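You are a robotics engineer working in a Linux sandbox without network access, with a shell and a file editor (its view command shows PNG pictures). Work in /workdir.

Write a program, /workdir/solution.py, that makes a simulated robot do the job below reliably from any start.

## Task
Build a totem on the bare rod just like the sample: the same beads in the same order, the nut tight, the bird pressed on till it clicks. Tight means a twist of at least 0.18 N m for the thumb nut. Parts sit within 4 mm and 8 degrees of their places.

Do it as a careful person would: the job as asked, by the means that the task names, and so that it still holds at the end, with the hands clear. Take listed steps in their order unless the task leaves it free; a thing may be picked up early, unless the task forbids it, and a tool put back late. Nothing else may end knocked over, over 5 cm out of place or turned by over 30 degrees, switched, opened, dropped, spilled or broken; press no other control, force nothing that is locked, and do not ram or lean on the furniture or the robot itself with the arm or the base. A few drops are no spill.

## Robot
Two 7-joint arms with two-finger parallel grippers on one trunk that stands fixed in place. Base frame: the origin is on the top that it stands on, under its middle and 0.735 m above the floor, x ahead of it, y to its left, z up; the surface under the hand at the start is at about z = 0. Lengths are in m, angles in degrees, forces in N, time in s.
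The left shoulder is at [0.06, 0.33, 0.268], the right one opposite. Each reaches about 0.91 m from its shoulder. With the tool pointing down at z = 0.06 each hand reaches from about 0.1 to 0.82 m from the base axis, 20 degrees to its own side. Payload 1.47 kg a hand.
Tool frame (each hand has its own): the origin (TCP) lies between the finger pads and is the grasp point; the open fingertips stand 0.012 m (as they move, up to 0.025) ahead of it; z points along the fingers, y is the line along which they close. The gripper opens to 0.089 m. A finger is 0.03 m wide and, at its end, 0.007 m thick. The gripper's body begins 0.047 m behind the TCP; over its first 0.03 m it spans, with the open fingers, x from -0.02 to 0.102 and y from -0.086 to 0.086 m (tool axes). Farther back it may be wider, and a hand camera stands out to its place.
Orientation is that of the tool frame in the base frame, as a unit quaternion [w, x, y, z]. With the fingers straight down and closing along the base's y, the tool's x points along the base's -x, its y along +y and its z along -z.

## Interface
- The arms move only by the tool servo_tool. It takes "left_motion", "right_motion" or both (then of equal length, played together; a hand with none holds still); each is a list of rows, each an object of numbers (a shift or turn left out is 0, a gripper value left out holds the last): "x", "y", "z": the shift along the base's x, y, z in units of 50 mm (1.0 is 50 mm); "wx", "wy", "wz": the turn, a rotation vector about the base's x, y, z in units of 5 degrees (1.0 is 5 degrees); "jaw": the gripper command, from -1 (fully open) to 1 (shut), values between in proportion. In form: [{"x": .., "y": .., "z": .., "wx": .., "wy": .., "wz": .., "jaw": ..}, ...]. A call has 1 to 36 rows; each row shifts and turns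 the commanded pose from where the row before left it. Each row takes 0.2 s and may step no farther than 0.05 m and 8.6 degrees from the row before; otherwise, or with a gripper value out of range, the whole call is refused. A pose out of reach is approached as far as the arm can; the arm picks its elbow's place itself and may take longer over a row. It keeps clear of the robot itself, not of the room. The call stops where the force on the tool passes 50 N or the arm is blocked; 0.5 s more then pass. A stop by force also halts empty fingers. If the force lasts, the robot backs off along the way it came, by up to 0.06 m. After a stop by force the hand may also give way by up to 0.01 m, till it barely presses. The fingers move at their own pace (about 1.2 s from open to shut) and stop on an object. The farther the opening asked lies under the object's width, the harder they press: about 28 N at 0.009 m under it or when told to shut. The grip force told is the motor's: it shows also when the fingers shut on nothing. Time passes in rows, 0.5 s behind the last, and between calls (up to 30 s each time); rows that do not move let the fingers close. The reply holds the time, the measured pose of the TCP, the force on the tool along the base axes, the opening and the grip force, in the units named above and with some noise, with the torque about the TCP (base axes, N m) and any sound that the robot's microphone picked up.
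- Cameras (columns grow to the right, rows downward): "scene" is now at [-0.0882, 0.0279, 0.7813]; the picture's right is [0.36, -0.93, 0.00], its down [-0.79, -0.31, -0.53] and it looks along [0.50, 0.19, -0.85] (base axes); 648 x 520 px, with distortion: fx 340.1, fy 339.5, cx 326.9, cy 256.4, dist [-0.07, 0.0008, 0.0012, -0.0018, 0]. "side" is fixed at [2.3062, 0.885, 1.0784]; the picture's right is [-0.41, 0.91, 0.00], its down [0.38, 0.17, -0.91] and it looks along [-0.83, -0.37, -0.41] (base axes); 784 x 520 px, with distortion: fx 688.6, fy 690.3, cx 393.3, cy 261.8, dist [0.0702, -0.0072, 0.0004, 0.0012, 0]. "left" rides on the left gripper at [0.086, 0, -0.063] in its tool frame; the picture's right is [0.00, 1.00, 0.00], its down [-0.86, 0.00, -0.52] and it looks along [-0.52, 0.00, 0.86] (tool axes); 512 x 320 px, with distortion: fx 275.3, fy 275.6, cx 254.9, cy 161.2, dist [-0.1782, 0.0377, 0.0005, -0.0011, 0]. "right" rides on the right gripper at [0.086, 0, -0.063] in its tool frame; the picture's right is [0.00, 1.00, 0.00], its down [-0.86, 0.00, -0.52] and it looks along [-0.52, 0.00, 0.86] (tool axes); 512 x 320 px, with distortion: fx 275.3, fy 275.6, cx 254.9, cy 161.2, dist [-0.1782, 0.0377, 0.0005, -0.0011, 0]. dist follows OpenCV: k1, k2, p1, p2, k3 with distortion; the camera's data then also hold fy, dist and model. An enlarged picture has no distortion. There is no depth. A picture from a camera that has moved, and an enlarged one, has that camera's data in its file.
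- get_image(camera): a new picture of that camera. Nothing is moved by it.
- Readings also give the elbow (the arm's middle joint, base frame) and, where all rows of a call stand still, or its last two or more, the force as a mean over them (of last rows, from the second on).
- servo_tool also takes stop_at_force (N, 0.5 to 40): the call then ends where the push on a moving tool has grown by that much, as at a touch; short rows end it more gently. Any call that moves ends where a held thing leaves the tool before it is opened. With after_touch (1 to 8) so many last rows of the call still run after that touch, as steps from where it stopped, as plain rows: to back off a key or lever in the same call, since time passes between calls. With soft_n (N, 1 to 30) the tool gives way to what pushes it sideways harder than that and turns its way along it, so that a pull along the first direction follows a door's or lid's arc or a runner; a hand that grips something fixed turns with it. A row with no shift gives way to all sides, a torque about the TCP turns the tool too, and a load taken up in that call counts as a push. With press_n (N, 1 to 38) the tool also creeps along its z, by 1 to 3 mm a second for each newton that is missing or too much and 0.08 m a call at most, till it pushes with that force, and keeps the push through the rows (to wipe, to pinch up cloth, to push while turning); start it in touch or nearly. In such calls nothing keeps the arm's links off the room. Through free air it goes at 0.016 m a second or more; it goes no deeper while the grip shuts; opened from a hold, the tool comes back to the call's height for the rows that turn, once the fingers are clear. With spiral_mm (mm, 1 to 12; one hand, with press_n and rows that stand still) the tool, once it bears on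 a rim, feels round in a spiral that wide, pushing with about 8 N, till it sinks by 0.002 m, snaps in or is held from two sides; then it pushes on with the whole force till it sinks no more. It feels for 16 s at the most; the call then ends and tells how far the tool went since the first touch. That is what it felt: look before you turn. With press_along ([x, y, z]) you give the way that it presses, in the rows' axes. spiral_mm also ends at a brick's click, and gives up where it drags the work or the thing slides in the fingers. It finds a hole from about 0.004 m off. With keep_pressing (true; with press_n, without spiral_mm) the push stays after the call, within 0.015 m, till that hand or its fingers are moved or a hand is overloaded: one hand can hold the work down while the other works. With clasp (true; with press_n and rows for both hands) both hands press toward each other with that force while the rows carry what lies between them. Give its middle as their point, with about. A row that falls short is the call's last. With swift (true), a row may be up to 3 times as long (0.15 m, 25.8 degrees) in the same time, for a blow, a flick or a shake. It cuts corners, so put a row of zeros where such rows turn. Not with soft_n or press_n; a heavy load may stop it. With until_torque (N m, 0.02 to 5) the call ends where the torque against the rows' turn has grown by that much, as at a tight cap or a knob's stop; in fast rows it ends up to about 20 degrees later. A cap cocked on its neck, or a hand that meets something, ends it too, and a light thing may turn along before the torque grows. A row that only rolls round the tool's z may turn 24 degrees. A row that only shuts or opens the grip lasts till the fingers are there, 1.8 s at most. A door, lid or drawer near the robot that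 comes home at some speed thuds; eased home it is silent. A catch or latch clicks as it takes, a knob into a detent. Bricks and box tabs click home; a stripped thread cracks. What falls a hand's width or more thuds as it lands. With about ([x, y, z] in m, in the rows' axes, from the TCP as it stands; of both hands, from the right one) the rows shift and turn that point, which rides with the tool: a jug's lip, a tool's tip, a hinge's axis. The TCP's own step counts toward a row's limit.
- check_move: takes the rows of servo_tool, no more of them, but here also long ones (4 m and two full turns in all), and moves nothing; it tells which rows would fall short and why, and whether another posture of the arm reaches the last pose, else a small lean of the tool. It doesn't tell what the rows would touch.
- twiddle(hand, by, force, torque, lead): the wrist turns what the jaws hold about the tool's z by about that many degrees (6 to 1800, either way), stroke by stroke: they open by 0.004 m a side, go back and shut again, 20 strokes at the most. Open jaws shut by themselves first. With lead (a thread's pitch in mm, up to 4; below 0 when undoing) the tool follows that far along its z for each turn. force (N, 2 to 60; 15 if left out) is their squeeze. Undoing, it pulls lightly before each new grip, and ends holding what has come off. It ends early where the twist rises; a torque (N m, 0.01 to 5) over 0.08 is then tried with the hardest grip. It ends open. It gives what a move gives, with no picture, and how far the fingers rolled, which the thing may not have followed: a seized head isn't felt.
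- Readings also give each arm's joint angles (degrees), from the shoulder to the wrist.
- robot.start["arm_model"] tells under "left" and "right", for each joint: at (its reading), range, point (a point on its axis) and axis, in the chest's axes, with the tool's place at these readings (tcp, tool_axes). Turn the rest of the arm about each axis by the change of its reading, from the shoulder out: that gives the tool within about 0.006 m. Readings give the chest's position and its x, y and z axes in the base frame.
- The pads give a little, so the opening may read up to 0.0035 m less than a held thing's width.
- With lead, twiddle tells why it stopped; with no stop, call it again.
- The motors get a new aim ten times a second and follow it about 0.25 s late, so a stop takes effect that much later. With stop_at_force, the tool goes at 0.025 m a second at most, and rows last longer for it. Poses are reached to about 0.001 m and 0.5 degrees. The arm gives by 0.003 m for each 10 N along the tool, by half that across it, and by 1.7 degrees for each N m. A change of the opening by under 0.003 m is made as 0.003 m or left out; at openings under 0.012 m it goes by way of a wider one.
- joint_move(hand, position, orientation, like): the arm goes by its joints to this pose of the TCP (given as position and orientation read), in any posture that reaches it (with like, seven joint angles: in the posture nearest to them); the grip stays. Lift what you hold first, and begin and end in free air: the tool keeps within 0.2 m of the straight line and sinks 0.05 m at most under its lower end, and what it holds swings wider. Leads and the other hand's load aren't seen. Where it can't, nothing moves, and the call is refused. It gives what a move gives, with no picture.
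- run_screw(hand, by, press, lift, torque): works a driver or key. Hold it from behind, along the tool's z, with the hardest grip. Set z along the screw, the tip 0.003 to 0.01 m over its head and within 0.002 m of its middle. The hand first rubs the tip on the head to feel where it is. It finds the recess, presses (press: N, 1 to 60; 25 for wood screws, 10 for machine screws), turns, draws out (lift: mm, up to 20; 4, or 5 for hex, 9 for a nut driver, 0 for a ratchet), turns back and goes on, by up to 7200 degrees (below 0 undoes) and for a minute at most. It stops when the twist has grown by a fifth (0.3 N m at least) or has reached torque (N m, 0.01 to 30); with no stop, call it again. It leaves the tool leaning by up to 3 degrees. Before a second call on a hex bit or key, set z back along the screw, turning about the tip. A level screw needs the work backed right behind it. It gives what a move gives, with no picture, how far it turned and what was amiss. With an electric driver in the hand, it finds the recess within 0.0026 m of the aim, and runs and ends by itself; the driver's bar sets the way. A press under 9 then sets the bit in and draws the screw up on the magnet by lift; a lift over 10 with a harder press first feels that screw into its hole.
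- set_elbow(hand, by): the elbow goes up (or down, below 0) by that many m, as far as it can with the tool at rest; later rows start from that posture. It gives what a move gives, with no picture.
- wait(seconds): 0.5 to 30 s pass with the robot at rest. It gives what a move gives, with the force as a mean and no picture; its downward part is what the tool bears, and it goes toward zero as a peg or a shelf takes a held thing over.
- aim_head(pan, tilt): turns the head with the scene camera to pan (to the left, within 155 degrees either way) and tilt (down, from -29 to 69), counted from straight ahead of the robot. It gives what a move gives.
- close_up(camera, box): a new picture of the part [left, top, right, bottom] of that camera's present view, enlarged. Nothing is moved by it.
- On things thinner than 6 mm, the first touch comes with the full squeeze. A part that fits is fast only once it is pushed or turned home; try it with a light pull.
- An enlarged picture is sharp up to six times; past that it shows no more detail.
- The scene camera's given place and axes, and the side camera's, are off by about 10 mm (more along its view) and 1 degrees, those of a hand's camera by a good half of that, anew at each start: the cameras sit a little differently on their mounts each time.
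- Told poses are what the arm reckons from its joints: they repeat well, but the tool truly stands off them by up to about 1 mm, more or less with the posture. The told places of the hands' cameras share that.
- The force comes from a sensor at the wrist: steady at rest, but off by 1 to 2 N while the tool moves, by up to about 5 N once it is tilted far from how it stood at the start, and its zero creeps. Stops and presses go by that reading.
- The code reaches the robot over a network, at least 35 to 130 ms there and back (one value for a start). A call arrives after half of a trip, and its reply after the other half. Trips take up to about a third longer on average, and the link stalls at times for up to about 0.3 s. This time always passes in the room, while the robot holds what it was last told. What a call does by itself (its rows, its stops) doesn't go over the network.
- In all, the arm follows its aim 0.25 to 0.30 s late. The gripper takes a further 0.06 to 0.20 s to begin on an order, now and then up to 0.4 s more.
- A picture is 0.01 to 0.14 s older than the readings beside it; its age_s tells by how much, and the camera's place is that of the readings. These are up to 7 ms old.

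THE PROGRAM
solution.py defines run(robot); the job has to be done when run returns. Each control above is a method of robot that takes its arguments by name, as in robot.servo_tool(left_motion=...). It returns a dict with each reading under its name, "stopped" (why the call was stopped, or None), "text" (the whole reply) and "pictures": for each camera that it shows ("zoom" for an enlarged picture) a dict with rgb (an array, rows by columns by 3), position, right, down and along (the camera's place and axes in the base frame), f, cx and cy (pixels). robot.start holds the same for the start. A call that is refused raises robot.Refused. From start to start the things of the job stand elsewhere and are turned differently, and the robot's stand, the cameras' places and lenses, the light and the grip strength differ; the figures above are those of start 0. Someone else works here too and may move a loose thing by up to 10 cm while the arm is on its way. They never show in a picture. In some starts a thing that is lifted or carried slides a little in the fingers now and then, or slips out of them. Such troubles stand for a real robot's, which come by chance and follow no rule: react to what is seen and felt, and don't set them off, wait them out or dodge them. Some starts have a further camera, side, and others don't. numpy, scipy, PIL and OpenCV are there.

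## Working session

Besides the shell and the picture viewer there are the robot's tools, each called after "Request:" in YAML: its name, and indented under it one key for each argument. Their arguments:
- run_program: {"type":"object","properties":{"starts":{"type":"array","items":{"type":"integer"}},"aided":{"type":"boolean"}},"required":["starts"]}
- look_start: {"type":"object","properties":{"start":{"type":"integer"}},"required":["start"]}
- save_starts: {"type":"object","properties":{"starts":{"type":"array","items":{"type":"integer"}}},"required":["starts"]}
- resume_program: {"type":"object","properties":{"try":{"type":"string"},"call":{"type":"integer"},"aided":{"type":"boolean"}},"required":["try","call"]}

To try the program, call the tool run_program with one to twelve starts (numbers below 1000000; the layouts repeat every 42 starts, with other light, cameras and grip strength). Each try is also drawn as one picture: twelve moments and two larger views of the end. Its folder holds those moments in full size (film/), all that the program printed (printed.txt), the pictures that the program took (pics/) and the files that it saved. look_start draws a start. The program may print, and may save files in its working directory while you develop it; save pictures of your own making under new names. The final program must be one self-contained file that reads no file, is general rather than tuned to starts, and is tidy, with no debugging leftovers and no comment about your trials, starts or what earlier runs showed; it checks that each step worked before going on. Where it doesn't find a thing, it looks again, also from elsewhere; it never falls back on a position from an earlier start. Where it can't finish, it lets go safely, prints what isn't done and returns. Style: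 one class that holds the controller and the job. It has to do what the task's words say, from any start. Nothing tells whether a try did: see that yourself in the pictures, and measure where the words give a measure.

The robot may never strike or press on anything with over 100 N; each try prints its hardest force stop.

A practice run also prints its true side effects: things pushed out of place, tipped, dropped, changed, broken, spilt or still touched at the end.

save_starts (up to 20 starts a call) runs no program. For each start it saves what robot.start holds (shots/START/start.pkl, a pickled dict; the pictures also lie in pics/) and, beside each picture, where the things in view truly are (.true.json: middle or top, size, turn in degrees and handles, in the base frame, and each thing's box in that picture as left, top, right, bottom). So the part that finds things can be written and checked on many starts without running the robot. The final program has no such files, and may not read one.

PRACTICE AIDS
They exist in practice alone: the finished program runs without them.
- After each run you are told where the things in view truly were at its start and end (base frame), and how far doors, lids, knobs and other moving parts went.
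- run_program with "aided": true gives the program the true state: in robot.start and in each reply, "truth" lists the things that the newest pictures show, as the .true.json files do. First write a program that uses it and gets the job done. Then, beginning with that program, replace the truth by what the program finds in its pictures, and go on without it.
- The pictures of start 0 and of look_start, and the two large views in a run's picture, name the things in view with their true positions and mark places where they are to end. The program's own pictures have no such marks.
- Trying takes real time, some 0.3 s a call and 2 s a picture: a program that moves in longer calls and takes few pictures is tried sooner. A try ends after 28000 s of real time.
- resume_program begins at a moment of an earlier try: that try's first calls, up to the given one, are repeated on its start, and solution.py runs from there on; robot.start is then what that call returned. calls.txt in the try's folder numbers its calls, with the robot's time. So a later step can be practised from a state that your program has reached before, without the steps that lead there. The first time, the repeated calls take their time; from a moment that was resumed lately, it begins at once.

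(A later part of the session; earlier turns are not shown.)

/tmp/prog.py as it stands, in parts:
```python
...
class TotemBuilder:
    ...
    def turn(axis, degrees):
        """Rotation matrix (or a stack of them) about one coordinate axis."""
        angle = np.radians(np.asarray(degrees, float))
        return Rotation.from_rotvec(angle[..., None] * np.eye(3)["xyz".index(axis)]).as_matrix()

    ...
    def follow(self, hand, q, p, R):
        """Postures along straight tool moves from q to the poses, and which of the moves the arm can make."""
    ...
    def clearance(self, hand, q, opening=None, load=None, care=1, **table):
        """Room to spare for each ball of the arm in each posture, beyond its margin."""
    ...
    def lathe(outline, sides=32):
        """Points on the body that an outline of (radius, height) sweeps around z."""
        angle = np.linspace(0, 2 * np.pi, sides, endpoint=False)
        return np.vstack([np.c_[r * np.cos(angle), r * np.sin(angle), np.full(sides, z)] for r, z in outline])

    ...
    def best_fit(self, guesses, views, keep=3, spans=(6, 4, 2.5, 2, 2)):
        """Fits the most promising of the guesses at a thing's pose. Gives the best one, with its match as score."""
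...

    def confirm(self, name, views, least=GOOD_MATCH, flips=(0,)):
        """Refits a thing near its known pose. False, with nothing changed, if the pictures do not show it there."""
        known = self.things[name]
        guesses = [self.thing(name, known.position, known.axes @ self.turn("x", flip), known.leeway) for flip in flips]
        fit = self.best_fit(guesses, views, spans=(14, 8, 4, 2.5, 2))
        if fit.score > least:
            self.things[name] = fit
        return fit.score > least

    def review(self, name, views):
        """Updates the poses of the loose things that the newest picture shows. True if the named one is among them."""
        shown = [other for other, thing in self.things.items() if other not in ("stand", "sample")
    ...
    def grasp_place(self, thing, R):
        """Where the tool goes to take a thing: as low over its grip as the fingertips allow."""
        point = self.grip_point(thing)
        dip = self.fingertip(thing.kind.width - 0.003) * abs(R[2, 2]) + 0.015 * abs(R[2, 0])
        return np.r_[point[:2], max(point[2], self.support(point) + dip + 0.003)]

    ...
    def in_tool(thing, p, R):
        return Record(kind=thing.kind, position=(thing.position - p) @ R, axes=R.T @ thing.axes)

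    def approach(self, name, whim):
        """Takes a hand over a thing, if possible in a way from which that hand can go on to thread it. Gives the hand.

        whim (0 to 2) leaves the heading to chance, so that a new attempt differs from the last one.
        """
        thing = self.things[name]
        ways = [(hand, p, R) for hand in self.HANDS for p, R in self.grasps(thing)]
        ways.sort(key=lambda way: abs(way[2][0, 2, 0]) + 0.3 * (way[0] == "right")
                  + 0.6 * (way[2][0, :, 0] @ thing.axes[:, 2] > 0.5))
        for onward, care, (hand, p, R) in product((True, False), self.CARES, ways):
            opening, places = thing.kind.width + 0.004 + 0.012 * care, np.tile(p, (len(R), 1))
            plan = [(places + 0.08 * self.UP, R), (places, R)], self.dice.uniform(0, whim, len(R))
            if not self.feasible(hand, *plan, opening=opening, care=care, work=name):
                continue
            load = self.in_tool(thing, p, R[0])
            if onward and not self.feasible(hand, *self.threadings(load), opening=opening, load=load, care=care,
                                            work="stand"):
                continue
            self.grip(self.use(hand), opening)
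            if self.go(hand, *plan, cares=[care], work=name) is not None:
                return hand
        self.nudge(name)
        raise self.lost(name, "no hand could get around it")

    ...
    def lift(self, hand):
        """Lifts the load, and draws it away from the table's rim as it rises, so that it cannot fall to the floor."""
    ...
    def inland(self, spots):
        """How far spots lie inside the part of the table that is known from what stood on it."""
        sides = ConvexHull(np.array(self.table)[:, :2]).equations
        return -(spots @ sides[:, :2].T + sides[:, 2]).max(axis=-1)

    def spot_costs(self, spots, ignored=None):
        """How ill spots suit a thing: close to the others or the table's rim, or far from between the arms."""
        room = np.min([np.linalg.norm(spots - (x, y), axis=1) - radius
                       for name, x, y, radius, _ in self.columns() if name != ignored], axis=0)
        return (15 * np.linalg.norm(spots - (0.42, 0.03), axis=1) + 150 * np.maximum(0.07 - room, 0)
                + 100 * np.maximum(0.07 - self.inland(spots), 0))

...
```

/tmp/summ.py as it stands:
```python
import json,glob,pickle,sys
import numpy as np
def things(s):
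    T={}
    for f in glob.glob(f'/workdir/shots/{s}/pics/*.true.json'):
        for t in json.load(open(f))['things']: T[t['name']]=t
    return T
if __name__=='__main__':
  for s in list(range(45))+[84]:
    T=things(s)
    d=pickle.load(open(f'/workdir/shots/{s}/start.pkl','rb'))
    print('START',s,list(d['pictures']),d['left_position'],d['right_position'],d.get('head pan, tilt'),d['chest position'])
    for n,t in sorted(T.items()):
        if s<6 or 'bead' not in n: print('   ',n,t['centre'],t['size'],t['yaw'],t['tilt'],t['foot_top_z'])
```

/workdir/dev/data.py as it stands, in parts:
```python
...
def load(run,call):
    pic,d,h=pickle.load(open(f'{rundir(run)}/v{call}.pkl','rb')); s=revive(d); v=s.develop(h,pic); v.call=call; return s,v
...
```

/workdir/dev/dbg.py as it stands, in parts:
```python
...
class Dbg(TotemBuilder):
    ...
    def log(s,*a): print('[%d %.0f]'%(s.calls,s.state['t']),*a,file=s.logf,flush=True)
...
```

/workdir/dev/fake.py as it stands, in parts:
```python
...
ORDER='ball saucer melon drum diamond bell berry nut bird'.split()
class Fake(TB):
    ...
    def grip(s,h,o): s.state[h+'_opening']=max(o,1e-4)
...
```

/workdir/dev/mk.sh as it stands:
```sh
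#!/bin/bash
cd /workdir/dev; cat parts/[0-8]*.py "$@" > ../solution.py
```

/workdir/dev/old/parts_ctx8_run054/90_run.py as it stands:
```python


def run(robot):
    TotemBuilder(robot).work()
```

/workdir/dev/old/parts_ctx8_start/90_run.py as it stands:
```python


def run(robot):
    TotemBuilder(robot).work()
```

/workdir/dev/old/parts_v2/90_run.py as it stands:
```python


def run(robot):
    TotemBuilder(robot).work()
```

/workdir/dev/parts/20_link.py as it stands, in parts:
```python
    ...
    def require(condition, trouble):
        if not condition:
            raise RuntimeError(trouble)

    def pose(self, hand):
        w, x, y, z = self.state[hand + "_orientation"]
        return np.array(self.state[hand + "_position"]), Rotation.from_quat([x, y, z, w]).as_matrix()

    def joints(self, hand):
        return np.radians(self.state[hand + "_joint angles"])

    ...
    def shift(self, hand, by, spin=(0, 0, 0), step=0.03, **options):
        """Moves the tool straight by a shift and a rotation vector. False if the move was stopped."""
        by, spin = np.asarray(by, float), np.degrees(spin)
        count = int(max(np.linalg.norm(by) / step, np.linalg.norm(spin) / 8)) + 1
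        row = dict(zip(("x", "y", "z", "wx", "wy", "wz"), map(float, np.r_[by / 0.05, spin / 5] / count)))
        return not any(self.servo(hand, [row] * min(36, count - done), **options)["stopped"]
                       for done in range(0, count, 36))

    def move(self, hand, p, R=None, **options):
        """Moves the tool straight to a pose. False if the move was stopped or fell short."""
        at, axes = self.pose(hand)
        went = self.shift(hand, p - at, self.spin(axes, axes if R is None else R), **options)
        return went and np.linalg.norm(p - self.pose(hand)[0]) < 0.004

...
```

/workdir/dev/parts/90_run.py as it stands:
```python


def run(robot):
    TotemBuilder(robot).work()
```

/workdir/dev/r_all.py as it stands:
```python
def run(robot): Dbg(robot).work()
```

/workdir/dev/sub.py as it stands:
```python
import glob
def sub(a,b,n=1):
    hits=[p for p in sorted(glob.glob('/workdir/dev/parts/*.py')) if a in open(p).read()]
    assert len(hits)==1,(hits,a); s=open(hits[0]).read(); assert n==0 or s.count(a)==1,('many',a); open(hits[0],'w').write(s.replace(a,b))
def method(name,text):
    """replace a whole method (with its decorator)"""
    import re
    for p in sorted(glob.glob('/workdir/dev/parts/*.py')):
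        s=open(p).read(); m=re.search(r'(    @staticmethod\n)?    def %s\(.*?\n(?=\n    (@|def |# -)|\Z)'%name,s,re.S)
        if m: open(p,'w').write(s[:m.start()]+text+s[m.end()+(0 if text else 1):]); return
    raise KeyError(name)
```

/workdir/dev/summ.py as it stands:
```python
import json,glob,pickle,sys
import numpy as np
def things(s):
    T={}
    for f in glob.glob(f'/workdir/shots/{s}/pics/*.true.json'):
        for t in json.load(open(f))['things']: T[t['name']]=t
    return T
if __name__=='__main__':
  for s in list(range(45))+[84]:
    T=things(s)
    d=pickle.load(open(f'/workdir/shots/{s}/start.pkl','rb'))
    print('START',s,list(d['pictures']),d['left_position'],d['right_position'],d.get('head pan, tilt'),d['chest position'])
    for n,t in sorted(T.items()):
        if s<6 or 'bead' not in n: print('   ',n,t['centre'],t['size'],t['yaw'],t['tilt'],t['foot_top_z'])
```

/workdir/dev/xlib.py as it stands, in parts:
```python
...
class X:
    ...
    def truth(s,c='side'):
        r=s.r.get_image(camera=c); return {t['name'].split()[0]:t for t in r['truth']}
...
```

```bash
cd /workdir; md5sum solution.py; cd dev; diff -r old/parts_v2 parts | head -120; ls -la /tmp/carry*.pkl; python - <<'E'
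import pickle,numpy as np,cv2
r=pickle.load(open('/tmp/carrya.pkl','rb'))+pickle.load(open('/tmp/carryb.pkl','rb'))
d0=np.array([x['d0'] for x in r]); d1=np.array([x['d1'] for x in r]); dm=np.array([x['dmin'] for x in r])
sh=np.array([np.linalg.norm((x['p1']-x['p'])[:2]) for x in r])
print(len(r),'ok',sum(x['ok'] for x in r))
for lo,hi in ((-1,.01),(.01,.04),(.04,.07),(.07,1)):
    m=(d0>lo)&(d0<=hi); print('start depth',lo,hi,m.sum(),'shift 0/4/8:',[(np.abs(sh[m]-v)<.01).sum() for v in (0,.04,.08)],'depth after',np.percentile(d1[m],[0,10,50,90]).round(3))
print('carry min depth pct',np.percentile(dm,[0,2,5,10,25,50]).round(3))
E
```

```text
8b140253d2fa4c22010e85ac23ac78b1  solution.py
diff -r old/parts_v2/10_head.py parts/10_head.py
6a7
> from scipy.spatial import ConvexHull
diff -r old/parts_v2/15_kinds.py parts/15_kinds.py
40c40,41
<     SLIDING = np.array([0.0003, 0.0003, 0.01, 0.05, 0.05, 0.05])
---
>     SLIDING = np.array([0.0003, 0.0003, 0.01, 0.001, 0.001, 0.001])
>     TWISTING = np.array([0.0003, 0.0003, 0.01, 0.05, 0.05, 0.05])
diff -r old/parts_v2/20_link.py parts/20_link.py
63c63
<         """Moves the tool straight to a pose. False if the move was stopped."""
---
>         """Moves the tool straight to a pose. False if the move was stopped or fell short."""
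65c65,66
<         return self.shift(hand, p - at, self.spin(axes, axes if R is None else R), **options)
---
>         went = self.shift(hand, p - at, self.spin(axes, axes if R is None else R), **options)
>         return went and np.linalg.norm(p - self.pose(hand)[0]) < 0.004
diff -r old/parts_v2/50_job.py parts/50_job.py
206c206
<         self.require(self.shift(hand, 0.08 * self.UP), "the lift was stopped")
---
>         self.lift(hand)
209a210,219
>     def lift(self, hand):
>         """Lifts the load, and draws it away from the table's rim as it rises, so that it cannot fall to the floor."""
>         p, R = self.pose(hand)
>         shifts = np.vstack([0.08 * self.UP, self.lathe([(0.04, 0.08), (0.08, 0.08)], 16)])
>         path, able = self.follow(hand, np.tile(self.joints(hand), (len(shifts), 1)), p + shifts, R)
>         room, slack = self.clearance(hand, path, load=self.held[hand]), self.slack(hand, path)
>         able &= (room >= np.minimum(0.005, room[0])).all(axis=(1, 2)) & (slack >= np.minimum(3, slack[0])).all(axis=1)
>         cost = self.spot_costs((p + shifts)[:, :2]) + 40 * np.linalg.norm(shifts, axis=1)
>         self.require(self.shift(hand, shifts[np.argmin(np.where(able, cost, np.inf))]), "the lift was stopped")
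> 
211a222,225
>         def fit(leeway):
>             return self.best_fit([self.thing(was.kind.name, was.position - drop * self.UP, was.axes, leeway)
>                                   for drop in np.arange(0, 0.02, 0.003)], [view])
> 
213,216c227,230
<         guesses = [self.thing(was.kind.name, was.position - drop * self.UP, was.axes, self.SLIDING)
<                    for drop in np.arange(0, 0.02, 0.003)]
<         now = self.best_fit(guesses, [view])
<         self.require(self.holds(hand) and now.score > self.FAIR_MATCH, "it slipped")
---
>         slid, twisted = fit(self.SLIDING), fit(self.TWISTING)
>         self.require(self.holds(hand) and max(slid.score, twisted.score) > self.FAIR_MATCH, "it slipped")
>         # Light and background can feign a slight twist, so only a clearly better match counts as one.
>         now = twisted if twisted.score > slid.score + 0.085 else slid
230a245,249
>     def inland(self, spots):
>         """How far spots lie inside the part of the table that is known from what stood on it."""
>         sides = ConvexHull(np.array(self.table)[:, :2]).equations
>         return -(spots @ sides[:, :2].T + sides[:, 2]).max(axis=-1)
> 
232,235c251,255
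<         """How ill spots on the table suit a thing: close to the others, or far from the middle between the arms."""
<         room = [np.linalg.norm(spots - (x, y), axis=1) - radius
<                 for name, x, y, radius, _ in self.columns() if name != ignored]
<         return 15 * np.linalg.norm(spots - (0.42, 0.03), axis=1) + 150 * np.maximum(0.07 - np.min(room, axis=0), 0)
---
>         """How ill spots suit a thing: close to the others or the table's rim, or far from between the arms."""
>         room = np.min([np.linalg.norm(spots - (x, y), axis=1) - radius
>                        for name, x, y, radius, _ in self.columns() if name != ignored], axis=0)
>         return (15 * np.linalg.norm(spots - (0.42, 0.03), axis=1) + 150 * np.maximum(0.07 - room, 0)
>                 + 100 * np.maximum(0.07 - self.inland(spots), 0))
-rw-r--r-- 1 agent agent 279831 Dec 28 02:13 /tmp/carrya.pkl
-rw-r--r-- 1 agent agent 271863 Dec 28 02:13 /tmp/carryb.pkl
373 ok 373
start depth -1 0.01 142 shift 0/4/8: [np.int64(5), np.int64(42), np.int64(95)] depth after [0.    0.024 0.054 0.077]
start depth 0.01 0.04 31 shift 0/4/8: [np.int64(3), np.int64(16), np.int64(12)] depth after [0.01  0.023 0.06  0.081]
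start depth 0.04 0.07 35 shift 0/4/8: [np.int64(3), np.int64(29), np.int64(3)] depth after [0.041 0.055 0.08  0.093]
start depth 0.07 1 165 shift 0/4/8: [np.int64(42), np.int64(120), np.int64(3)] depth after [0.049 0.075 0.136 0.211]
carry min depth pct [-0.057  0.     0.019  0.028  0.05   0.074]
```

```bash
cd /workdir/dev; export OMP_NUM_THREADS=1 OPENBLAS_NUM_THREADS=1; cat > l2.py <<'E'
from fake import *
for n,name in ((35,'melon'),(37,'bird'),(5,'berry')):
    s=Fake(n)
    for k in ORDER[:ORDER.index(name)]: s.things.pop(k,0); s.threaded.append(k)
    thing=s.things[name]; h=s.approach(name,0); R=s.pose(h)[1]; p=s.grasp_place(thing,R); s.move(h,p); s.held[h]=s.in_tool(thing,p,R); del s.things[name]; s.grip(h,2*thing.kind.reach)
    q=s.joints(h)
    try: s.lift(h); ok=True
    except RuntimeError: ok=False
    print(n,name,ok,np.degrees(q).round(),np.degrees(s.joints(h)-q).round(),(s.pose(h)[0]-p).round(3))
E
python l2.py & sed -e 's/^    fit=s.best_fit(\[s.thing(.bell.,t.position,t.axes,t.leeway)\],\[v\],spans=(14,8,4,2.5,2));/    for sp in ((14,8,4,2.5,2),(6,4,2.5,2,2),(4,2.5,2)):\n        fit=s.best_fit([s.thing("bell",t.position,t.axes,t.leeway)],[v],spans=sp); print(sp,fit.position-t.position,round(fit.score,2))\n    pass;/' t.py > t4.py; sleep 3; python t4.py; wait
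```

```text
35 melon False [-31.  -8.  72. 161.  21.  23. -84.] [ 26. -30. -21.   1.  17.  29.  -9.] [-0.04 -0.    0.08]
37 bird False [ 79.  15. -65. 150.  32.  27.  50.] [ 46.   4. -49.  -2.  -6.  16.   4.] [ 0.   -0.    0.08]
5 berry False [-108.  -15.  115.  149.   31.   28.  -35.] [ 46.  -3. -50.  -2.  -7.  15.   4.] [ 0.   -0.    0.08]
[210, 214, 217, 220, 224, 227, 230, 233, 237, 240, 244, 247, 251, 253, 257, 260, 263, 265, 268, 270]
search [0.2329 0.3877 0.017 ] [-0.  0. -1.] 0.62
 review True [0.2324 0.3875 0.017 ] [-0.  0. -1.] 0.71
 plan [0.2324 0.3875 0.0303] got [0.2327 0.386  0.0299] tilt 29.91307668929573
(14, 8, 4, 2.5, 2) [0.0122 0.0028 0.    ] 0.24
(6, 4, 2.5, 2, 2) [0.0109 0.0024 0.    ] 0.23
(4, 2.5, 2) [0.0012 0.0003 0.    ] 0.41
 near [0.0012 0.0003 0.    ] [-0.  0. -1.] 0.41
search [0.2331 0.3872 0.017 ] [-0.  0. -1.] 0.77
 review True [0.2329 0.3874 0.017 ] [-0.  0. -1.] 0.75
 plan [0.2329 0.3874 0.0303] got [0.2318 0.3866 0.0296] tilt 29.915378819187115
(14, 8, 4, 2.5, 2) [ 0.0092 -0.0026 -0.    ] 0.25
(6, 4, 2.5, 2, 2) [ 0.01   -0.0029  0.    ] 0.25
(4, 2.5, 2) [0.0009 0.0002 0.    ] 0.42
 near [0.0009 0.0002 0.    ] [-0.  0. -1.] 0.42
search [0.2332 0.3871 0.017 ] [-0.  0. -1.] 0.82
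 review True [0.2326 0.3873 0.017 ] [-0.  0. -1.] 0.57
 plan [0.2326 0.3873 0.0303] got [0.2311 0.387  0.0303] tilt -30.062989550003334
(14, 8, 4, 2.5, 2) [ 0.0002 -0.0002  0.    ] 0.69
(6, 4, 2.5, 2, 2) [ 0.0002 -0.0002  0.    ] 0.69
(4, 2.5, 2) [ 0.0002 -0.0003  0.    ] 0.7
 near [ 0.0002 -0.0003  0.    ] [ 0.  0. -1.] 0.7
```

```bash
cd /workdir/dev; export OMP_NUM_THREADS=1 OPENBLAS_NUM_THREADS=1; python - <<'E'
from sub import *
method('confirm','''    def confirm(self, name, views, least=GOOD_MATCH, flips=(0,)):
        """Refits a thing near its known pose. False, with nothing changed, if the pictures do not show it there."""
        known, fits = self.things[name], []
        for flip, spans in product(flips, ((14, 8, 4, 2.5, 2), (4, 2.5, 2))):
            guess = self.thing(name, known.position, known.axes @ self.turn("x", flip), known.leeway)
            fits.append(self.best_fit([guess], views, spans=spans))
        fit = max(fits, key=lambda fit: fit.score)
        if fit.score > least:
            self.things[name] = fit
        return fit.score > least
''')
method('lift','''    def lift(self, hand):
        """Lifts the load. Near the table's rim it is drawn inward as it rises, lest a slip end on the floor."""
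        p, R = self.pose(hand)
        shifts = np.vstack([0.08 * self.UP, self.lathe([(0.04, 0.08), (0.08, 0.08)], 16)])
        path, able = self.follow(hand, np.tile(self.joints(hand), (len(shifts), 1)), p + shifts, R)
        room, slack = self.clearance(hand, path, load=self.held[hand]), self.slack(hand, path)
        able &= (room >= np.minimum(0.005, room[0])).all(axis=(1, 2)) & (slack >= np.minimum(3, slack[0])).all(axis=1)
        effort = np.ptp(path, axis=1).max(axis=1)
        cost = self.spot_costs((p + shifts)[:, :2]) + 25 * np.linalg.norm(shifts[:, :2], axis=1) + 2 * effort
        self.require(self.shift(hand, shifts[np.argmin(np.where(able, cost, np.inf))]), "the lift was stopped")
''')
sub('''        whim (0 to 2) leaves the heading to chance, so that a new attempt differs from the last one.''','''        whim (0 to 2) leaves heading, lean and hand partly to chance, so that a new attempt differs from the last one.''')
sub('''                  + 0.6 * (way[2][0, :, 0] @ thing.axes[:, 2] > 0.5))''','''                  + 0.6 * (way[2][0, :, 0] @ thing.axes[:, 2] > 0.45) + self.dice.uniform(0, whim / 5))''')
E
cat > near.py <<'E'
from data import *
import re
out=[]
D=[d for d in sorted(glob.glob('/workdir/runs/0[3-6]*')) if os.path.exists(d+'/log.txt') and int(os.path.basename(d)[:3])>=37]
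for d in D[int(sys.argv[1])::2]:
    for m in re.finditer(r'\[(\d+) \d+\] approach (\w+)',open(d+'/log.txt').read()):
        c,n=int(m.group(1))+4,m.group(2)
        if not os.path.exists(f'{d}/v{c}.pkl'): continue
        s,v=load(d,c)
        if n not in s.things or n not in s.truth or s.pose(v.hand)[0][2]>.09: continue
        k=s.things[n]; t=s.truth[n]; row=dict(run=os.path.basename(d),c=c,n=n,tilt=t['tilt'],moved=np.linalg.norm((k.position-t['centre'])[:2])*1e3)
        for tag,sp in (('w',(14,8,4,2.5,2)),('n',(4,2.5,2))):
            f=s.best_fit([s.thing(n,k.position,k.axes@s.turn('x',fl),k.leeway) for fl in ((0,180) if n=='nut' else (0,))],[v],spans=sp)
            row[tag]=(f.score,np.linalg.norm(f.position-k.position)*1e3,np.degrees(np.arccos(f.axes[2,2].clip(-1,1))))
        out.append(row)
pickle.dump(out,open(f'/tmp/near{sys.argv[1]}.pkl','wb'))
E
python near.py 0 & sleep 2; python near.py 1; wait; python - <<'E'
import pickle,numpy as np
o=sum((pickle.load(open(f'/tmp/near{i}.pkl','rb')) for i in (0,1)),[])
ok=lambda f:f[0]>.3 and f[1]<5
print(len(o),'old pass',sum(ok(r['w']) for r in o),'new pass',sum(ok(max(r['w'],r['n'])) for r in o))
for r in o:
    b=max(r['w'],r['n'])
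    if ok(b)!=ok(r['w']) or abs(b[2]-r['w'][2])>5 or (ok(b) and r['moved']>5) or (r['n']=='nut' and abs(b[2]-r['tilt'])>30): print({k:(np.round(v,2) if not isinstance(v,str) else v) for k,v in r.items()})
E
```

```text
441 old pass 424 new pass 426
{'run': '045_start52', 'c': np.int64(236), 'n': array([  0.74,   1.91, 180.  ]), 'tilt': np.int64(178), 'moved': np.float64(185.12), 'w': array([  0.74,   1.99, 180.  ])}
{'run': '045_start52', 'c': np.int64(263), 'n': array([  0.72,   2.66, 180.  ]), 'tilt': np.int64(180), 'moved': np.float64(211.95), 'w': array([  0.71,   2.66, 180.  ])}
{'run': '048_start52', 'c': np.int64(236), 'n': array([  0.73,   2.57, 180.  ]), 'tilt': np.int64(178), 'moved': np.float64(185.08), 'w': array([  0.53,   4.  , 179.99])}
{'run': '049_start74', 'c': np.int64(378), 'n': array([  0.72,   3.94, 135.32]), 'tilt': np.int64(126), 'moved': np.float64(3.08), 'w': array([  0.4 ,  13.69, 135.97])}
{'run': '053_start72', 'c': np.int64(705), 'n': array([ 0.77,  0.33, 83.  ]), 'tilt': np.int64(84), 'moved': np.float64(40.56), 'w': array([ 0.77,  0.32, 83.  ])}
{'run': '037_start50', 'c': np.int64(284), 'n': array([4.0e-02, 3.2e-01, 1.8e+02]), 'tilt': np.int64(0), 'moved': np.float64(91.65), 'w': array([0.03, 1.51, 0.  ])}
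{'run': '040_start14', 'c': np.int64(662), 'n': array([ 0.37,  0.75, 21.  ]), 'tilt': np.int64(180), 'moved': np.float64(1.98), 'w': array([ 0.37,  6.64, 35.34])}
{'run': '047_start52', 'c': np.int64(236), 'n': array([  0.75,   2.55, 180.  ]), 'tilt': np.int64(178), 'moved': np.float64(184.89), 'w': array([  0.74,   2.57, 180.  ])}
```

```bash
cd /workdir/dev; cat >> dbg.py <<'E'
    def lift(s,h):
        p=s.pose(h)[0]
        try: super().lift(h)
        finally: s.log('  lift',((s.pose(h)[0]-p)*1000).round(),'inland %.0f -> %.0f'%(1000*s.inland(p[:2]),1000*s.inland(s.pose(h)[0][:2])))
    def move(s,h,p,*a,**k):
        r=super().move(h,p,*a,**k); e=np.linalg.norm(p-s.pose(h)[0])
        if e>.002: s.log('  move off %.1f'%(e*1000),r,k)
        return r
E
./mk.sh parts/90_run.py; awk 'length>120' ../solution.py; python -m pyflakes ../solution.py 2>&1 | head; ./mk.sh dbg.py r_all.py; python -m py_compile ../solution.py
```

```text
python3.13: No module named pyflakes
```

Request:
run_program:
  starts: [124,127]
  aided: true

```text
start 124: the program ran to its end; ended at 788 s after 412 calls; force stops 0; side effects: none; picture: runs/066_start124/film.png
truly, at the start (base frame, m): totem stand middle [0.504, 0.158, 0.144], turned 40.0 degrees; ball bead middle [0.384, -0.19, 0.02], turned -23.0 degrees; saucer bead middle [0.627, 0.221, 0.009], turned 46.0 degrees; melon bead middle [0.434, 0.069, 0.018], turned -36.0 degrees; drum bead middle [0.371, 0.132, 0.015], turned -117.0 degrees; diamond bead middle [0.591, 0.362, 0.015], turned 126.0 degrees; bell bead middle [0.689, 0.287, 0.017], turned 107.0 degrees; berry bead middle [0.568, 0.266, 0.014], turned 13.0 degrees; thumb nut middle [0.357, 0.273, 0.007], turned 47.0 degrees; bird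 finial middle [0.622, 0.083, 0.012], turned -67.0 degrees; sample totem middle [0.397, 0.442, 0.163], turned 15.0 degrees; barrel bead middle [0.361, -0.021, 0.023], turned 45.0 degrees; cone bead middle [0.495, -0.014, 0.016], turned 45.0 degrees
truly, at the end (base frame, m): totem stand middle [0.504, 0.158, 0.144], turned 40.0 degrees; ball bead middle [0.504, 0.159, 0.065], turned 137.0 degrees; saucer bead middle [0.504, 0.157, 0.094], turned 87.0 degrees; melon bead middle [0.503, 0.158, 0.121], turned -6.0 degrees; drum bead middle [0.505, 0.157, 0.154], turned -108.0 degrees; diamond bead middle [0.504, 0.157, 0.184], turned 95.0 degrees; bell bead middle [0.505, 0.158, 0.216], turned 117.0 degrees; berry bead middle [0.504, 0.159, 0.246], turned 5.0 degrees; thumb nut middle [0.504, 0.158, 0.267], turned -93.0 degrees; bird finial middle [0.505, 0.157, 0.303], turned 101.0 degrees; sample totem middle [0.397, 0.442, 0.163], turned 15.0 degrees
The drum: it moved, or something is in the way.

start 127: the program ran to its end; ended at 1092 s after 618 calls; force stops 0; side effects: none; picture: runs/066_start127/film.png
truly, at the start (base frame, m): totem stand middle [0.334, 0.339, 0.144], turned 99.0 degrees; ball bead middle [0.47, 0.385, 0.02], turned 126.0 degrees; saucer bead middle [0.377, 0.473, 0.009], turned 20.0 degrees; melon bead middle [0.509, 0.498, 0.018], turned -72.0 degrees; drum bead middle [0.186, 0.327, 0.015], turned -78.0 degrees; diamond bead middle [0.291, 0.175, 0.015], turned 96.0 degrees; bell bead middle [0.489, 0.577, 0.017], turned 14.0 degrees; berry bead middle [0.252, 0.481, 0.014], turned 25.0 degrees; thumb nut middle [0.444, 0.173, 0.007], turned 83.0 degrees; bird finial middle [0.176, 0.477, 0.012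], turned 98.0 degrees; sample totem middle [0.048, 0.491, 0.163], turned 125.0 degrees
truly, at the end (base frame, m): totem stand middle [0.334, 0.339, 0.144], turned 99.0 degrees; ball bead middle [0.334, 0.34, 0.065], turned 114.0 degrees; saucer bead middle [0.336, 0.339, 0.094], turned 45.0 degrees; melon bead middle [0.334, 0.339, 0.121], turned -89.0 degrees; drum bead middle [0.334, 0.338, 0.154], turned 133.0 degrees; diamond bead middle [0.335, 0.339, 0.184], turned 140.0 degrees; bell bead middle [0.335, 0.339, 0.216], turned -19.0 degrees; berry bead middle [0.334, 0.339, 0.246], turned -74.0 degrees; thumb nut middle [0.334, 0.339, 0.267], turned 140.0 degrees; bird finial middle [0.335, 0.339, 0.303], turned -161.0 degrees; sample totem middle [0.048, 0.491, 0.163], turned 125.0 degrees
The saucer: the lift was stopped.
The melon: it lies elsewhere now.
The melon: the lift was stopped.
The drum: the lift was stopped.
The drum: no hand could get around it.
The nut: the lift was stopped.
The nut: it slid to the fingertips.
The bird: the lift was stopped.
The bird: it moved, or something is in the way.
```

```bash
cd /workdir/runs; grep -v "swivel\|  tip\|on_rod\|let go\|CKPT\|twidd" 066_start127/log.txt | cut -c1-220 | sed -n 3,140p; echo; grep "lift\|move off\|  load" 066_start124/log.txt | cut -c1-120
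```

```text
[69 126] read 69 ball saucer melon drum diamond bell berry
[75 136] approach ball left tilt -0 cpu 2
[76 136]   confirm nut 76 True 0.48 err [ 1.1 -0.   0.1] tilt 0
[83 146]   lift [ 1. -2. 79.] inland 16 -> 14
[84 146]   load 84 0.86 slide 0.6 turn 1.5 o 0.0472 17.8 err [1.1 0.6 0.4] tilt 0
[89 150]   load 89 0.86 slide 0.7 turn 0.9 o 0.0472 17.5 err [ 0.4  0.  -0.6] tilt 0
[102 168]    servo l [0.3402, 0.3408, 0.2553] F [-0.2, 0.0, -1.1] T [-0.02, 0.04, -0.05] o 0.0472 16.5 stopped in row 5 (left hand): FORCE 
[103 169]    servo l [0.3402, 0.3408, 0.239] F [-0.2, 0.2, -2.1] T [-0.05, 0.05, -0.01] o 0.0472 17.5 stopped in row 5 (left hand): FORCE 
[111 187] approach saucer left tilt 0 cpu 1
[112 187]   confirm cone 112 True 0.46 err [ 1.2  2.1 -0.7] tilt 0
[119 196]    servo l [0.4145, 0.4886, 0.1064] F [-0.6, 0.3, 0.6] T [-0.04, -0.1, -0.01] o 0.0511 0.1 stopped in row 3 (left hand): the held thing left the tool; the commanded pose is now the measured one 
[119 196] TROUBLE the lift was stopped
[119 196]   lift [37. 15. 80.] inland 80 -> 72
[125 205] FOUND saucer (array([0.4477, 0.4642, 0.009 ]), array([-0.,  0.,  1.]), np.float64(0.85), 'err [-0.3  0.2  0. ] tilt 0')
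[127 210] approach saucer left tilt 0 cpu 1
[135 218]   lift [-37.  15.  80.] inland 52 -> 81
[136 218]   load 136 0.79 slide 0.0 turn 2.5 o 0.0554 17.5 err [-0.4 -0.2 -2.1] tilt 0
[141 224]   load 141 0.80 slide -0.1 turn 3.0 o 0.0554 17.1 err [-0.2  0.6 -1.4] tilt 0
[158 253] approach melon left tilt 0 cpu 1
[159 253]   confirm melon 159 False 0.02 err [-11.8 -26.2  -0. ] tilt 0
[159 253] TROUBLE it lies elsewhere now
[161 256] approach melon left tilt 0 cpu 1
[169 265]    servo l [0.4462, 0.4958, 0.1058] F [-0.7, 0.2, 0.0] T [-0.04, -0.09, -0.01] o 0.041 0.0 stopped in row 4 (left hand): the held thing left the tool; the commanded pose is now the measured one 
[169 265] TROUBLE the lift was stopped
[169 265]   lift [-74. -31.  78.] inland -19 -> 60
[175 274] FOUND melon (array([0.4783, 0.5084, 0.018 ]), array([0., 0., 1.]), np.float64(0.75), 'err [-0.7  0.4 -0. ] tilt 0')
[178 282] approach melon left tilt -0 cpu 1
[186 292]   lift [-37. -15.  80.] inland 26 -> 64
[187 292]   load 187 0.90 slide -11.2 turn 2.8 o 0.0468 14.9 err [0.1 1.3 1. ] tilt 3
[192 297]   load 192 0.90 slide -0.7 turn 3.4 o 0.0464 16.5 err [1.  0.8 1.5] tilt 4
[195 302]    servo l [0.3347, 0.3379, 0.3199] F [0.5, 0.7, -1.2] T [-0.05, -0.05, 0.01] o 0.0464 16.4 stopped in row 12 (left hand): FORCE 
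[197 306]    servo l [0.3345, 0.3386, 0.287] F [0.2, 0.0, -3.1] T [-0.05, -0.16, -0.01] o 0.0464 16.4 stopped in row 7 (left hand): FORCE 
[206 317]    servo l [0.3303, 0.3203, 0.22] F [0.2, 0.2, -1.4] T [0.1, -0.07, -0.14] o 0.0461 15.7 stopped in row 12 (left hand): FORCE 
[222 340] REFUSED joint_move it found no way there; nothing moved
[224 341] REFUSED joint_move it found no way there; nothing moved
[227 346] REFUSED joint_move it found no way there; nothing moved
[229 347] REFUSED joint_move it found no way there; nothing moved
[231 349] REFUSED joint_move it found no way there; nothing moved
[232 349] REFUSED joint_move it found no way there; nothing moved
[234 350] REFUSED joint_move it found no way there; nothing moved
[240 362] TIGHT drum [ -50.   37.   96.  157.  140.  -71. -154.]
[240 362] approach drum left tilt 30 cpu 7
[244 365]   confirm drum 244 True 0.46 err [-1.   2.   0.1] tilt 0
[248 370]    servo l [0.1859, 0.3281, 0.112] F [-0.5, -0.1, -0.6] T [0.05, -0.04, -0.07] o 0.036 0.1 stopped in row 3 (left hand): the held thing left the tool; the commanded pose is now the measured one 
[248 370] TROUBLE the lift was stopped
[248 370]   lift [ 0.  0. 80.] inland 136 -> 136
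[263 388]   confirm bell 263 True 0.48 err [-2.  -1.5 -0.1] tilt 0
[263 388] FOUND drum (array([0.2214, 0.3595, 0.0203]), array([ 0.6605,  0.7508, -0.007 ]), np.float64(0.79), 'err [-0.6  0.5 -0.7] tilt 90')
[263 388] NUDGE drum [0.2214 0.3595 0.0203]
[264 391]    servo l [0.197, 0.2576, 0.2538] F [-0.1, 0.3, 0.2] T [-0.06, -0.01, 0.0] o 0.0 22.0  
[265 394]    joint l [0.2493, 0.3908, 0.3603] F [-0.1, 0.5, 0.0] T [-0.09, 0.0, 0.0] o 0.0 22.0  
[266 395]    joint l [0.2102, 0.5903, 0.4202] F [-0.7, 0.0, 0.0] T [-0.02, -0.1, 0.0] o 0.0 22.4  
[267 397]    servo r [0.1848, -0.5464, 0.4206] F [0.0, 0.0, 0.1] T [-0.01, 0.0, 0.01] o 0.0 22.8  
[268 401]    joint r [0.0466, -0.5779, 0.639] F [1.0, -0.7, -0.5] T [0.03, 0.13, -0.06] o 0.0 22.5  
[269 402]    joint r [-0.0602, -0.4161, 0.826] F [0.4, -0.7, -0.4] T [0.0, 0.06, -0.07] o 0.0 22.8  
[270 404]    joint r [0.0257, -0.1727, 0.9221] F [-0.6, -0.6, -0.6] T [-0.04, 0.1, 0.0] o 0.0 22.6  
[271 407]    joint r [0.0466, 0.0259, 0.9306] F [-2.1, 0.1, -0.7] T [0.03, 0.18, -0.01] o 0.0 22.8  
[272 408]    joint r [0.2134, 0.1626, 0.9025] F [-1.6, 0.9, -0.9] T [0.14, 0.14, -0.09] o 0.0 22.6  
[273 410]    joint r [0.226, 0.3672, 0.5305] F [-1.7, 0.8, 0.2] T [-0.09, -0.16, -0.11] o 0.0 22.7  
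[274 412]    joint r [0.2467, 0.3347, 0.1109] F [0.3, -0.1, 0.3] T [0.01, 0.04, 0.02] o 0.0 22.7  
[275 416]    servo r [0.2474, 0.3333, 0.0286] F [-0.1, 0.1, 0.3] T [-0.02, -0.02, 0.03] o 0.0 22.9  
[276 421]    servo r [0.2209, 0.3599, 0.0277] F [0.0, 0.3, -0.3] T [-0.05, 0.0, 0.02] o 0.0 22.3  
[277 422]    servo r [0.2208, 0.3599, 0.1082] F [-0.1, -0.2, -0.2] T [0.02, -0.03, 0.02] o 0.0 23.2  
[277 422] TROUBLE no hand could get around it
[290 446]   confirm bell 290 False 0.15 err [-2.4 -1.  -0.1] tilt 0
[290 446] FOUND drum (array([0.1903, 0.3904, 0.0203]), array([-0.7073, -0.7067,  0.0159]), np.float64(0.51), 'err [-0.7 -0.6 -0.7] tilt 90')
[294 455] TIGHT drum [-81. -42.  49. 163.  29.  84. -16.]
[294 455] approach drum left tilt 30 cpu 2
[298 459]   confirm drum 298 True 0.32 err [3.9 3.3 0.6] tilt 90
[302 464]   lift [-0.  0. 79.] inland 126 -> 126
[303 464]   load 303 0.54 slide 0.2 turn 0.2 o 0.0403 17.0 err [1.4 1.8 0.2] tilt 90
[308 469]   load 308 0.77 slide -0.0 turn 0.8 o 0.0403 16.9 err [0.3 1.4 2.2] tilt 1
[311 473]    servo l [0.3324, 0.3484, 0.3014] F [0.0, 1.7, 0.0] T [-0.03, 0.13, -0.01] o 0.0403 17.4 stopped in row 6 (left hand): FORCE 
[312 475]    servo l [0.3324, 0.349, 0.2966] F [0.6, 1.6, -0.4] T [0.05, 0.12, 0.02] o 0.0403 17.4 stopped in row 8 (left hand): FORCE 
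[323 505] approach diamond left tilt -0 cpu 2
[331 513]   lift [-1. -0. 79.] inland 123 -> 124
[332 513]   load 332 0.89 slide 1.2 turn 1.9 o 0.0515 17.2 err [-0.4  0.9 -1.5] tilt 0
[337 518]   load 337 0.83 slide 0.0 turn 2.0 o 0.0515 16.8 err [-0.2  1.3 -0.8] tilt 0
[348 536] approach bell left tilt -0 cpu 1
[356 545]   lift [-31. -74.  80.] inland -2 -> 46
[357 545]   load 357 0.92 slide -0.3 turn 0.7 o 0.0515 17.6 err [-0.3  0.2  0.8] tilt 0
[362 550]   load 362 0.91 slide -0.5 turn 0.4 o 0.0515 17.2 err [-0.4  0.2  0.1] tilt 0
[365 555]    servo l [0.3359, 0.34, 0.3119] F [-0.5, 0.3, -0.4] T [-0.06, -0.07, 0.01] o 0.0515 17.7 stopped in row 9 (left hand): FORCE 
[374 573] approach berry left tilt -15 cpu 1
[382 582]   lift [ 37. -16.  80.] inland 48 -> 71
[383 582]   load 383 0.87 slide 0.4 turn 1.1 o 0.0356 17.1 err [-0.9  1.3  0.6] tilt 0
[388 587]   load 388 0.94 slide -0.7 turn 1.1 o 0.0356 18.0 err [ 1.8 -0.2  0.4] tilt 0
[398 602] approach nut left tilt 0 cpu 1
[402 606]   confirm nut 402 True 0.43 err [0.7 0.5 0.1] tilt 0
[406 610]    servo l [0.3697, 0.2044, 0.1082] F [-0.6, 0.8, -0.2] T [-0.13, -0.07, 0.01] o 0.0248 0.1 stopped in row 4 (left hand): the held thing left the tool; the commanded pose is now the measured one 
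[406 610] TROUBLE the lift was stopped
[406 610]   lift [-74.  31.  80.] inland 1 -> 78
[412 619] FOUND nut (array([0.3468, 0.1957, 0.007 ]), array([-0.,  0., -1.]), np.float64(0.73), 'err [-0.2 -0.3 -0. ] tilt 180')
[415 627] approach nut left tilt -15 cpu 0
[419 630]   confirm nut 419 True 0.55 err [-0.   1.2 -0. ] tilt 180
[423 635]   lift [-40.  -0.  80.] inland 91 -> 122
[424 635] TROUBLE it slid to the fingertips
[424 635]   load 424 0.60 slide -2.6 turn 3.3 o 0.0277 17.3 err [ 1.2 -0.9 -2.5] tilt 180
[427 643]    servo l [0.2741, 0.1069, 0.0314] F [-0.5, 0.0, -0.3] T [-0.07, -0.12, -0.03] o 0.0277 17.8 stopped in row 3 (left hand): FORCE 
[433 651] FOUND nut (array([0.2729, 0.1065, 0.007 ]), array([-0., -0., -1.]), np.float64(0.7), 'err [-1.1 -0.5  0. ] tilt 180')
[436 658] approach nut left tilt -0 cpu 1
[440 662]   confirm nut 440 True 0.49 err [0.2 0.5 0. ] tilt 180
[444 667]   lift [-0.  0. 80.] inland 96 -> 96
[445 667]   load 445 0.77 slide -0.2 turn 2.4 o 0.0299 17.6 err [-0.2 -1.1 -1.7] tilt 180
[450 671]   load 450 0.83 slide 0.2 turn 2.7 o 0.0299 16.6 err [ 0.3 -0.4 -1. ] tilt 180
[466 694]   load 466 0.49 slide -0.2 turn 2.3 o 0.0277 16.0 err [ 0.8 -1.6 -1.8] tilt 1
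[469 698]    servo l [0.3392, 0.3152, 0.2945] F [-0.4, 0.3, -0.8] T [0.22, 0.07, -0.1] o 0.0277 15.9 stopped in row 9 (left hand): FORCE 
[470 700]    servo l [0.3392, 0.3152, 0.2945] F [-0.6, 0.0, -0.6] T [0.2, 0.07, -0.13] o 0.0277 16.5 stopped in row 3 (left hand): FORCE 
[471 707]    servo l [0.3385, 0.3129, 0.2741] F [-0.8, 0.0, -0.5] T [0.15, 0.04, -0.16] o 0.0277 15.9 stopped in row 2 (left hand): it sank and bears again, or is held from two sides; the commanded pose is now the measur
[472 708]    servo l [0.3385, 0.3129, 0.274] F [-0.5, 0.1, -0.6] T [0.22, 0.04, -0.12] o 0.0277 15.7 stopped in row 3 (left hand): FORCE 
[530 985] approach bird left tilt -30 cpu 1
[538 994]    servo l [0.216, 0.4496, 0.1091] F [-0.6, 0.1, -0.5] T [-0.01, 0.02, 0.04] o 0.058 0.0 stopped in row 3 (left hand): the held thing left the tool; the commanded pose is now the measured one 
[538 994] TROUBLE the lift was stopped
[538 994]   lift [ 28. -28.  81.] inland 40 -> 73
[546 1006] FOUND bird (array([0.2199, 0.476 , 0.0128]), array([ 0.9843, -0.1277,  0.1219]), np.float64(0.59), 'err [-0.1 -0.  -0.2] tilt 84')
[550 1014] approach bird left tilt 15 cpu 1
[551 1014]   confirm bird 551 False 0.48 err [ 0.2 -0.9 -0.2] tilt 84
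[554 1019]   confirm bird 554 True 0.34 err [-1.4 -0.6 -0.2] tilt 84
[555 1020] TROUBLE it moved, or something is in the way
[559 1024] FOUND bird (array([0.2198, 0.4754, 0.0128]), array([ 0.9847, -0.1243,  0.1219]), np.float64(0.64), 'err [-0.2 -0.6 -0.2] tilt 84')
[570 1037] approach bird left tilt 15 cpu 0
[571 1037]   confirm bird 571 False 0.53 err [ 1.4  1.4 -0.2] tilt 84
[574 1041]   confirm bird 574 True 0.38 err [ 1.6  1.6 -0.2] tilt 84
[578 1046]   lift [ 0. -1. 81.] inland 51 -> 51
[579 1046]   load 579 0.53 slide -2.8 turn 5.3 o 0.0619 17.8 err [0.7 2.8 0.5] tilt 84
[594 1062]   load 594 0.37 slide -0.8 turn 3.3 o 0.0619 17.7 err [-1.7 -1.7  0.7] tilt 2
[597 1066]    servo l [0.3433, 0.3318, 0.3258] F [-0.9, 0.1, -1.1] T [0.21, 0.21, -0.13] o 0.0619 17.5 stopped in row 7 (left hand): FORCE 
[598 1068]    servo l [0.3432, 0.3318, 0.3257] F [-1.0, 0.3, -1.3] T [0.23, 0.22, -0.13] o 0.0619 17.2 stopped in row 4 (left hand): FORCE 
[599 1072]    servo l [0.3429, 0.3292, 0.3183] F [-1.1, -0.1, 0.0] T [0.22, 0.19, -0.11] o 0.0619 17.2 stopped in row 2 (left hand): it sank and bears again, or is held from two sides; the commanded pose is now the measu
[600 1073]    servo l [0.3418, 0.3285, 0.3191] F [1.3, 1.6, -2.2] T [0.21, 0.11, -0.14] o 0.0619 17.2  
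[601 1074]    servo l [0.3433, 0.3292, 0.3198] F [-4.6, -1.7, 0.0] T [0.12, 0.33, -0.04] o 0.0619 17.7  
[602 1075]    servo l [0.343, 0.329, 0.3196] F [-1.4, -0.1, -1.2] T [0.14, 0.18, -0.12] o 0.0619 17.7  
[602 1075]   caught True
[603 1076]    servo l [0.343, 0.3291, 0.3184] F [-0.8, 0.1, 0.0] T [0.2, 0.16, -0.12] o 0.0619 16.7 stopped in row 3 (left hand): FORCE 
[612 1084]    servo l [0.3423, 0.3293, 0.3162] F [-4.3, -3.0, 17.1] T [0.44, 0.4, -0.18] o 0.0619 27.1  ['heard: snap']
[612 1084]   pressed 2.2 [-4.3 -3.  17.1] True
[615 1087] snapped True
[618 1092] end cpu 88

[68 127]   lift [-31.  73.  80.] inland 1 -> 73
[69 127]   load 69 0.93 slide 0.6 turn 1.1 o 0.0471 17.0 err [-0.   0.6  0.2] tilt 0
[73 132]   load 73 0.91 slide -0.6 turn 0.1 o 0.0471 17.5 err [0.1 0.3 0.3] tilt 0
[97 172]   lift [-0.  0. 79.] inland 38 -> 39
[98 172]   load 98 0.90 slide 0.1 turn 1.4 o 0.056 16.9 err [ 1.3  0.  -0.1] tilt 0
[102 176]   load 102 0.89 slide 0.0 turn 0.8 o 0.056 17.5 err [1.  1.3 0.3] tilt 0
[126 215]   lift [-15. -37.  80.] inland 133 -> 121
[127 215]   load 127 0.88 slide 0.2 turn 1.0 o 0.0464 17.1 err [-0.3  0.   0.5] tilt 0
[132 220]   load 132 0.87 slide 0.0 turn 0.0 o 0.0464 17.1 err [-0.1  0.5  0.8] tilt 0
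[166 272]   lift [-0. -0. 81.] inland 221 -> 221
[167 272]   load 167 0.83 slide 0.7 turn 1.0 o 0.0409 17.0 err [ 1.3  1.2 -1.5] tilt 0
[172 277]   load 172 0.74 slide -1.1 turn 0.6 o 0.0409 17.4 err [ 1.2  1.5 -0.5] tilt 0
[197 316]   lift [-37. -15.  80.] inland -1 -> 27
[198 316]   load 198 0.87 slide -7.8 turn 1.9 o 0.0521 15.2 err [ 1.1  0.3 -0.8] tilt 1
[203 322]   load 203 0.88 slide 0.7 turn 1.5 o 0.0521 14.9 err [ 1.1  0.3 -0.4] tilt 1
[221 348]   lift [-37. -16.  80.] inland 0 -> 30
[222 348]   load 222 0.87 slide -0.2 turn 1.5 o 0.0521 17.0 err [ 1.2 -0.  -0.5] tilt 0
[227 355]   load 227 0.90 slide 0.3 turn 1.4 o 0.0521 16.7 err [ 0.5  0.5 -0.5] tilt 0
[245 378]   lift [ 37. -16.  80.] inland 89 -> 67
[246 378]   load 246 0.94 slide 0.4 turn 0.8 o 0.0355 17.0 err [1.3 1.3 0.2] tilt 0
[251 383]   load 251 0.86 slide 0.9 turn 4.5 o 0.0352 17.1 err [ 1.3  1.3 -1. ] tilt 5
[270 409]   lift [-0.  0. 80.] inland 148 -> 148
[271 409]   load 271 0.79 slide -0.1 turn 0.4 o 0.0276 16.9 err [ 0.2  0.4 -0.1] tilt 0
[277 416]   load 277 0.69 slide 2.2 turn 1.0 o 0.0276 16.6 err [ 1.1 -0.3  1. ] tilt 0
[281 419]   load 281 0.70 slide -0.4 turn 0.9 o 0.0276 16.6 err [ 0.9 -0.7  1.2] tilt 0
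[362 729]   lift [-27. -28.  79.] inland 7 -> 9
[363 729]   load 363 0.76 slide 1.1 turn 0.5 o 0.0619 17.8 err [ 0.8 -0.3 -0.3] tilt 83
[370 739]   load 370 0.64 slide 1.1 turn 1.4 o 0.0619 16.8 err [ 0.4  0.3 -1. ] tilt 0
```

```bash
cd /workdir/dev; ps aux --sort=-%cpu | head -4 | cut -c1-150; ./mk.sh parts/90_run.py; cp ../solution.py old/final_v3.py; md5sum ../solution.py; python -m py_compile ../solution.py
```

```text
USER       PID %CPU %MEM    VSZ   RSS TTY      STAT START   TIME COMMAND
root      9670  0.5  0.0      0     0 ?        I    Dec27   1:55 [kdamond.0]
root         1  0.4  0.3  66560 14016 ?        S<Ll Dec27   4:57 /process_api --firecracker-init --addr 0.0.0.0:2024 --max-ws-buffer-size 32768 --bloc
2b2133969b758cd9b05fd4e215e4c2ab  ../solution.py
```

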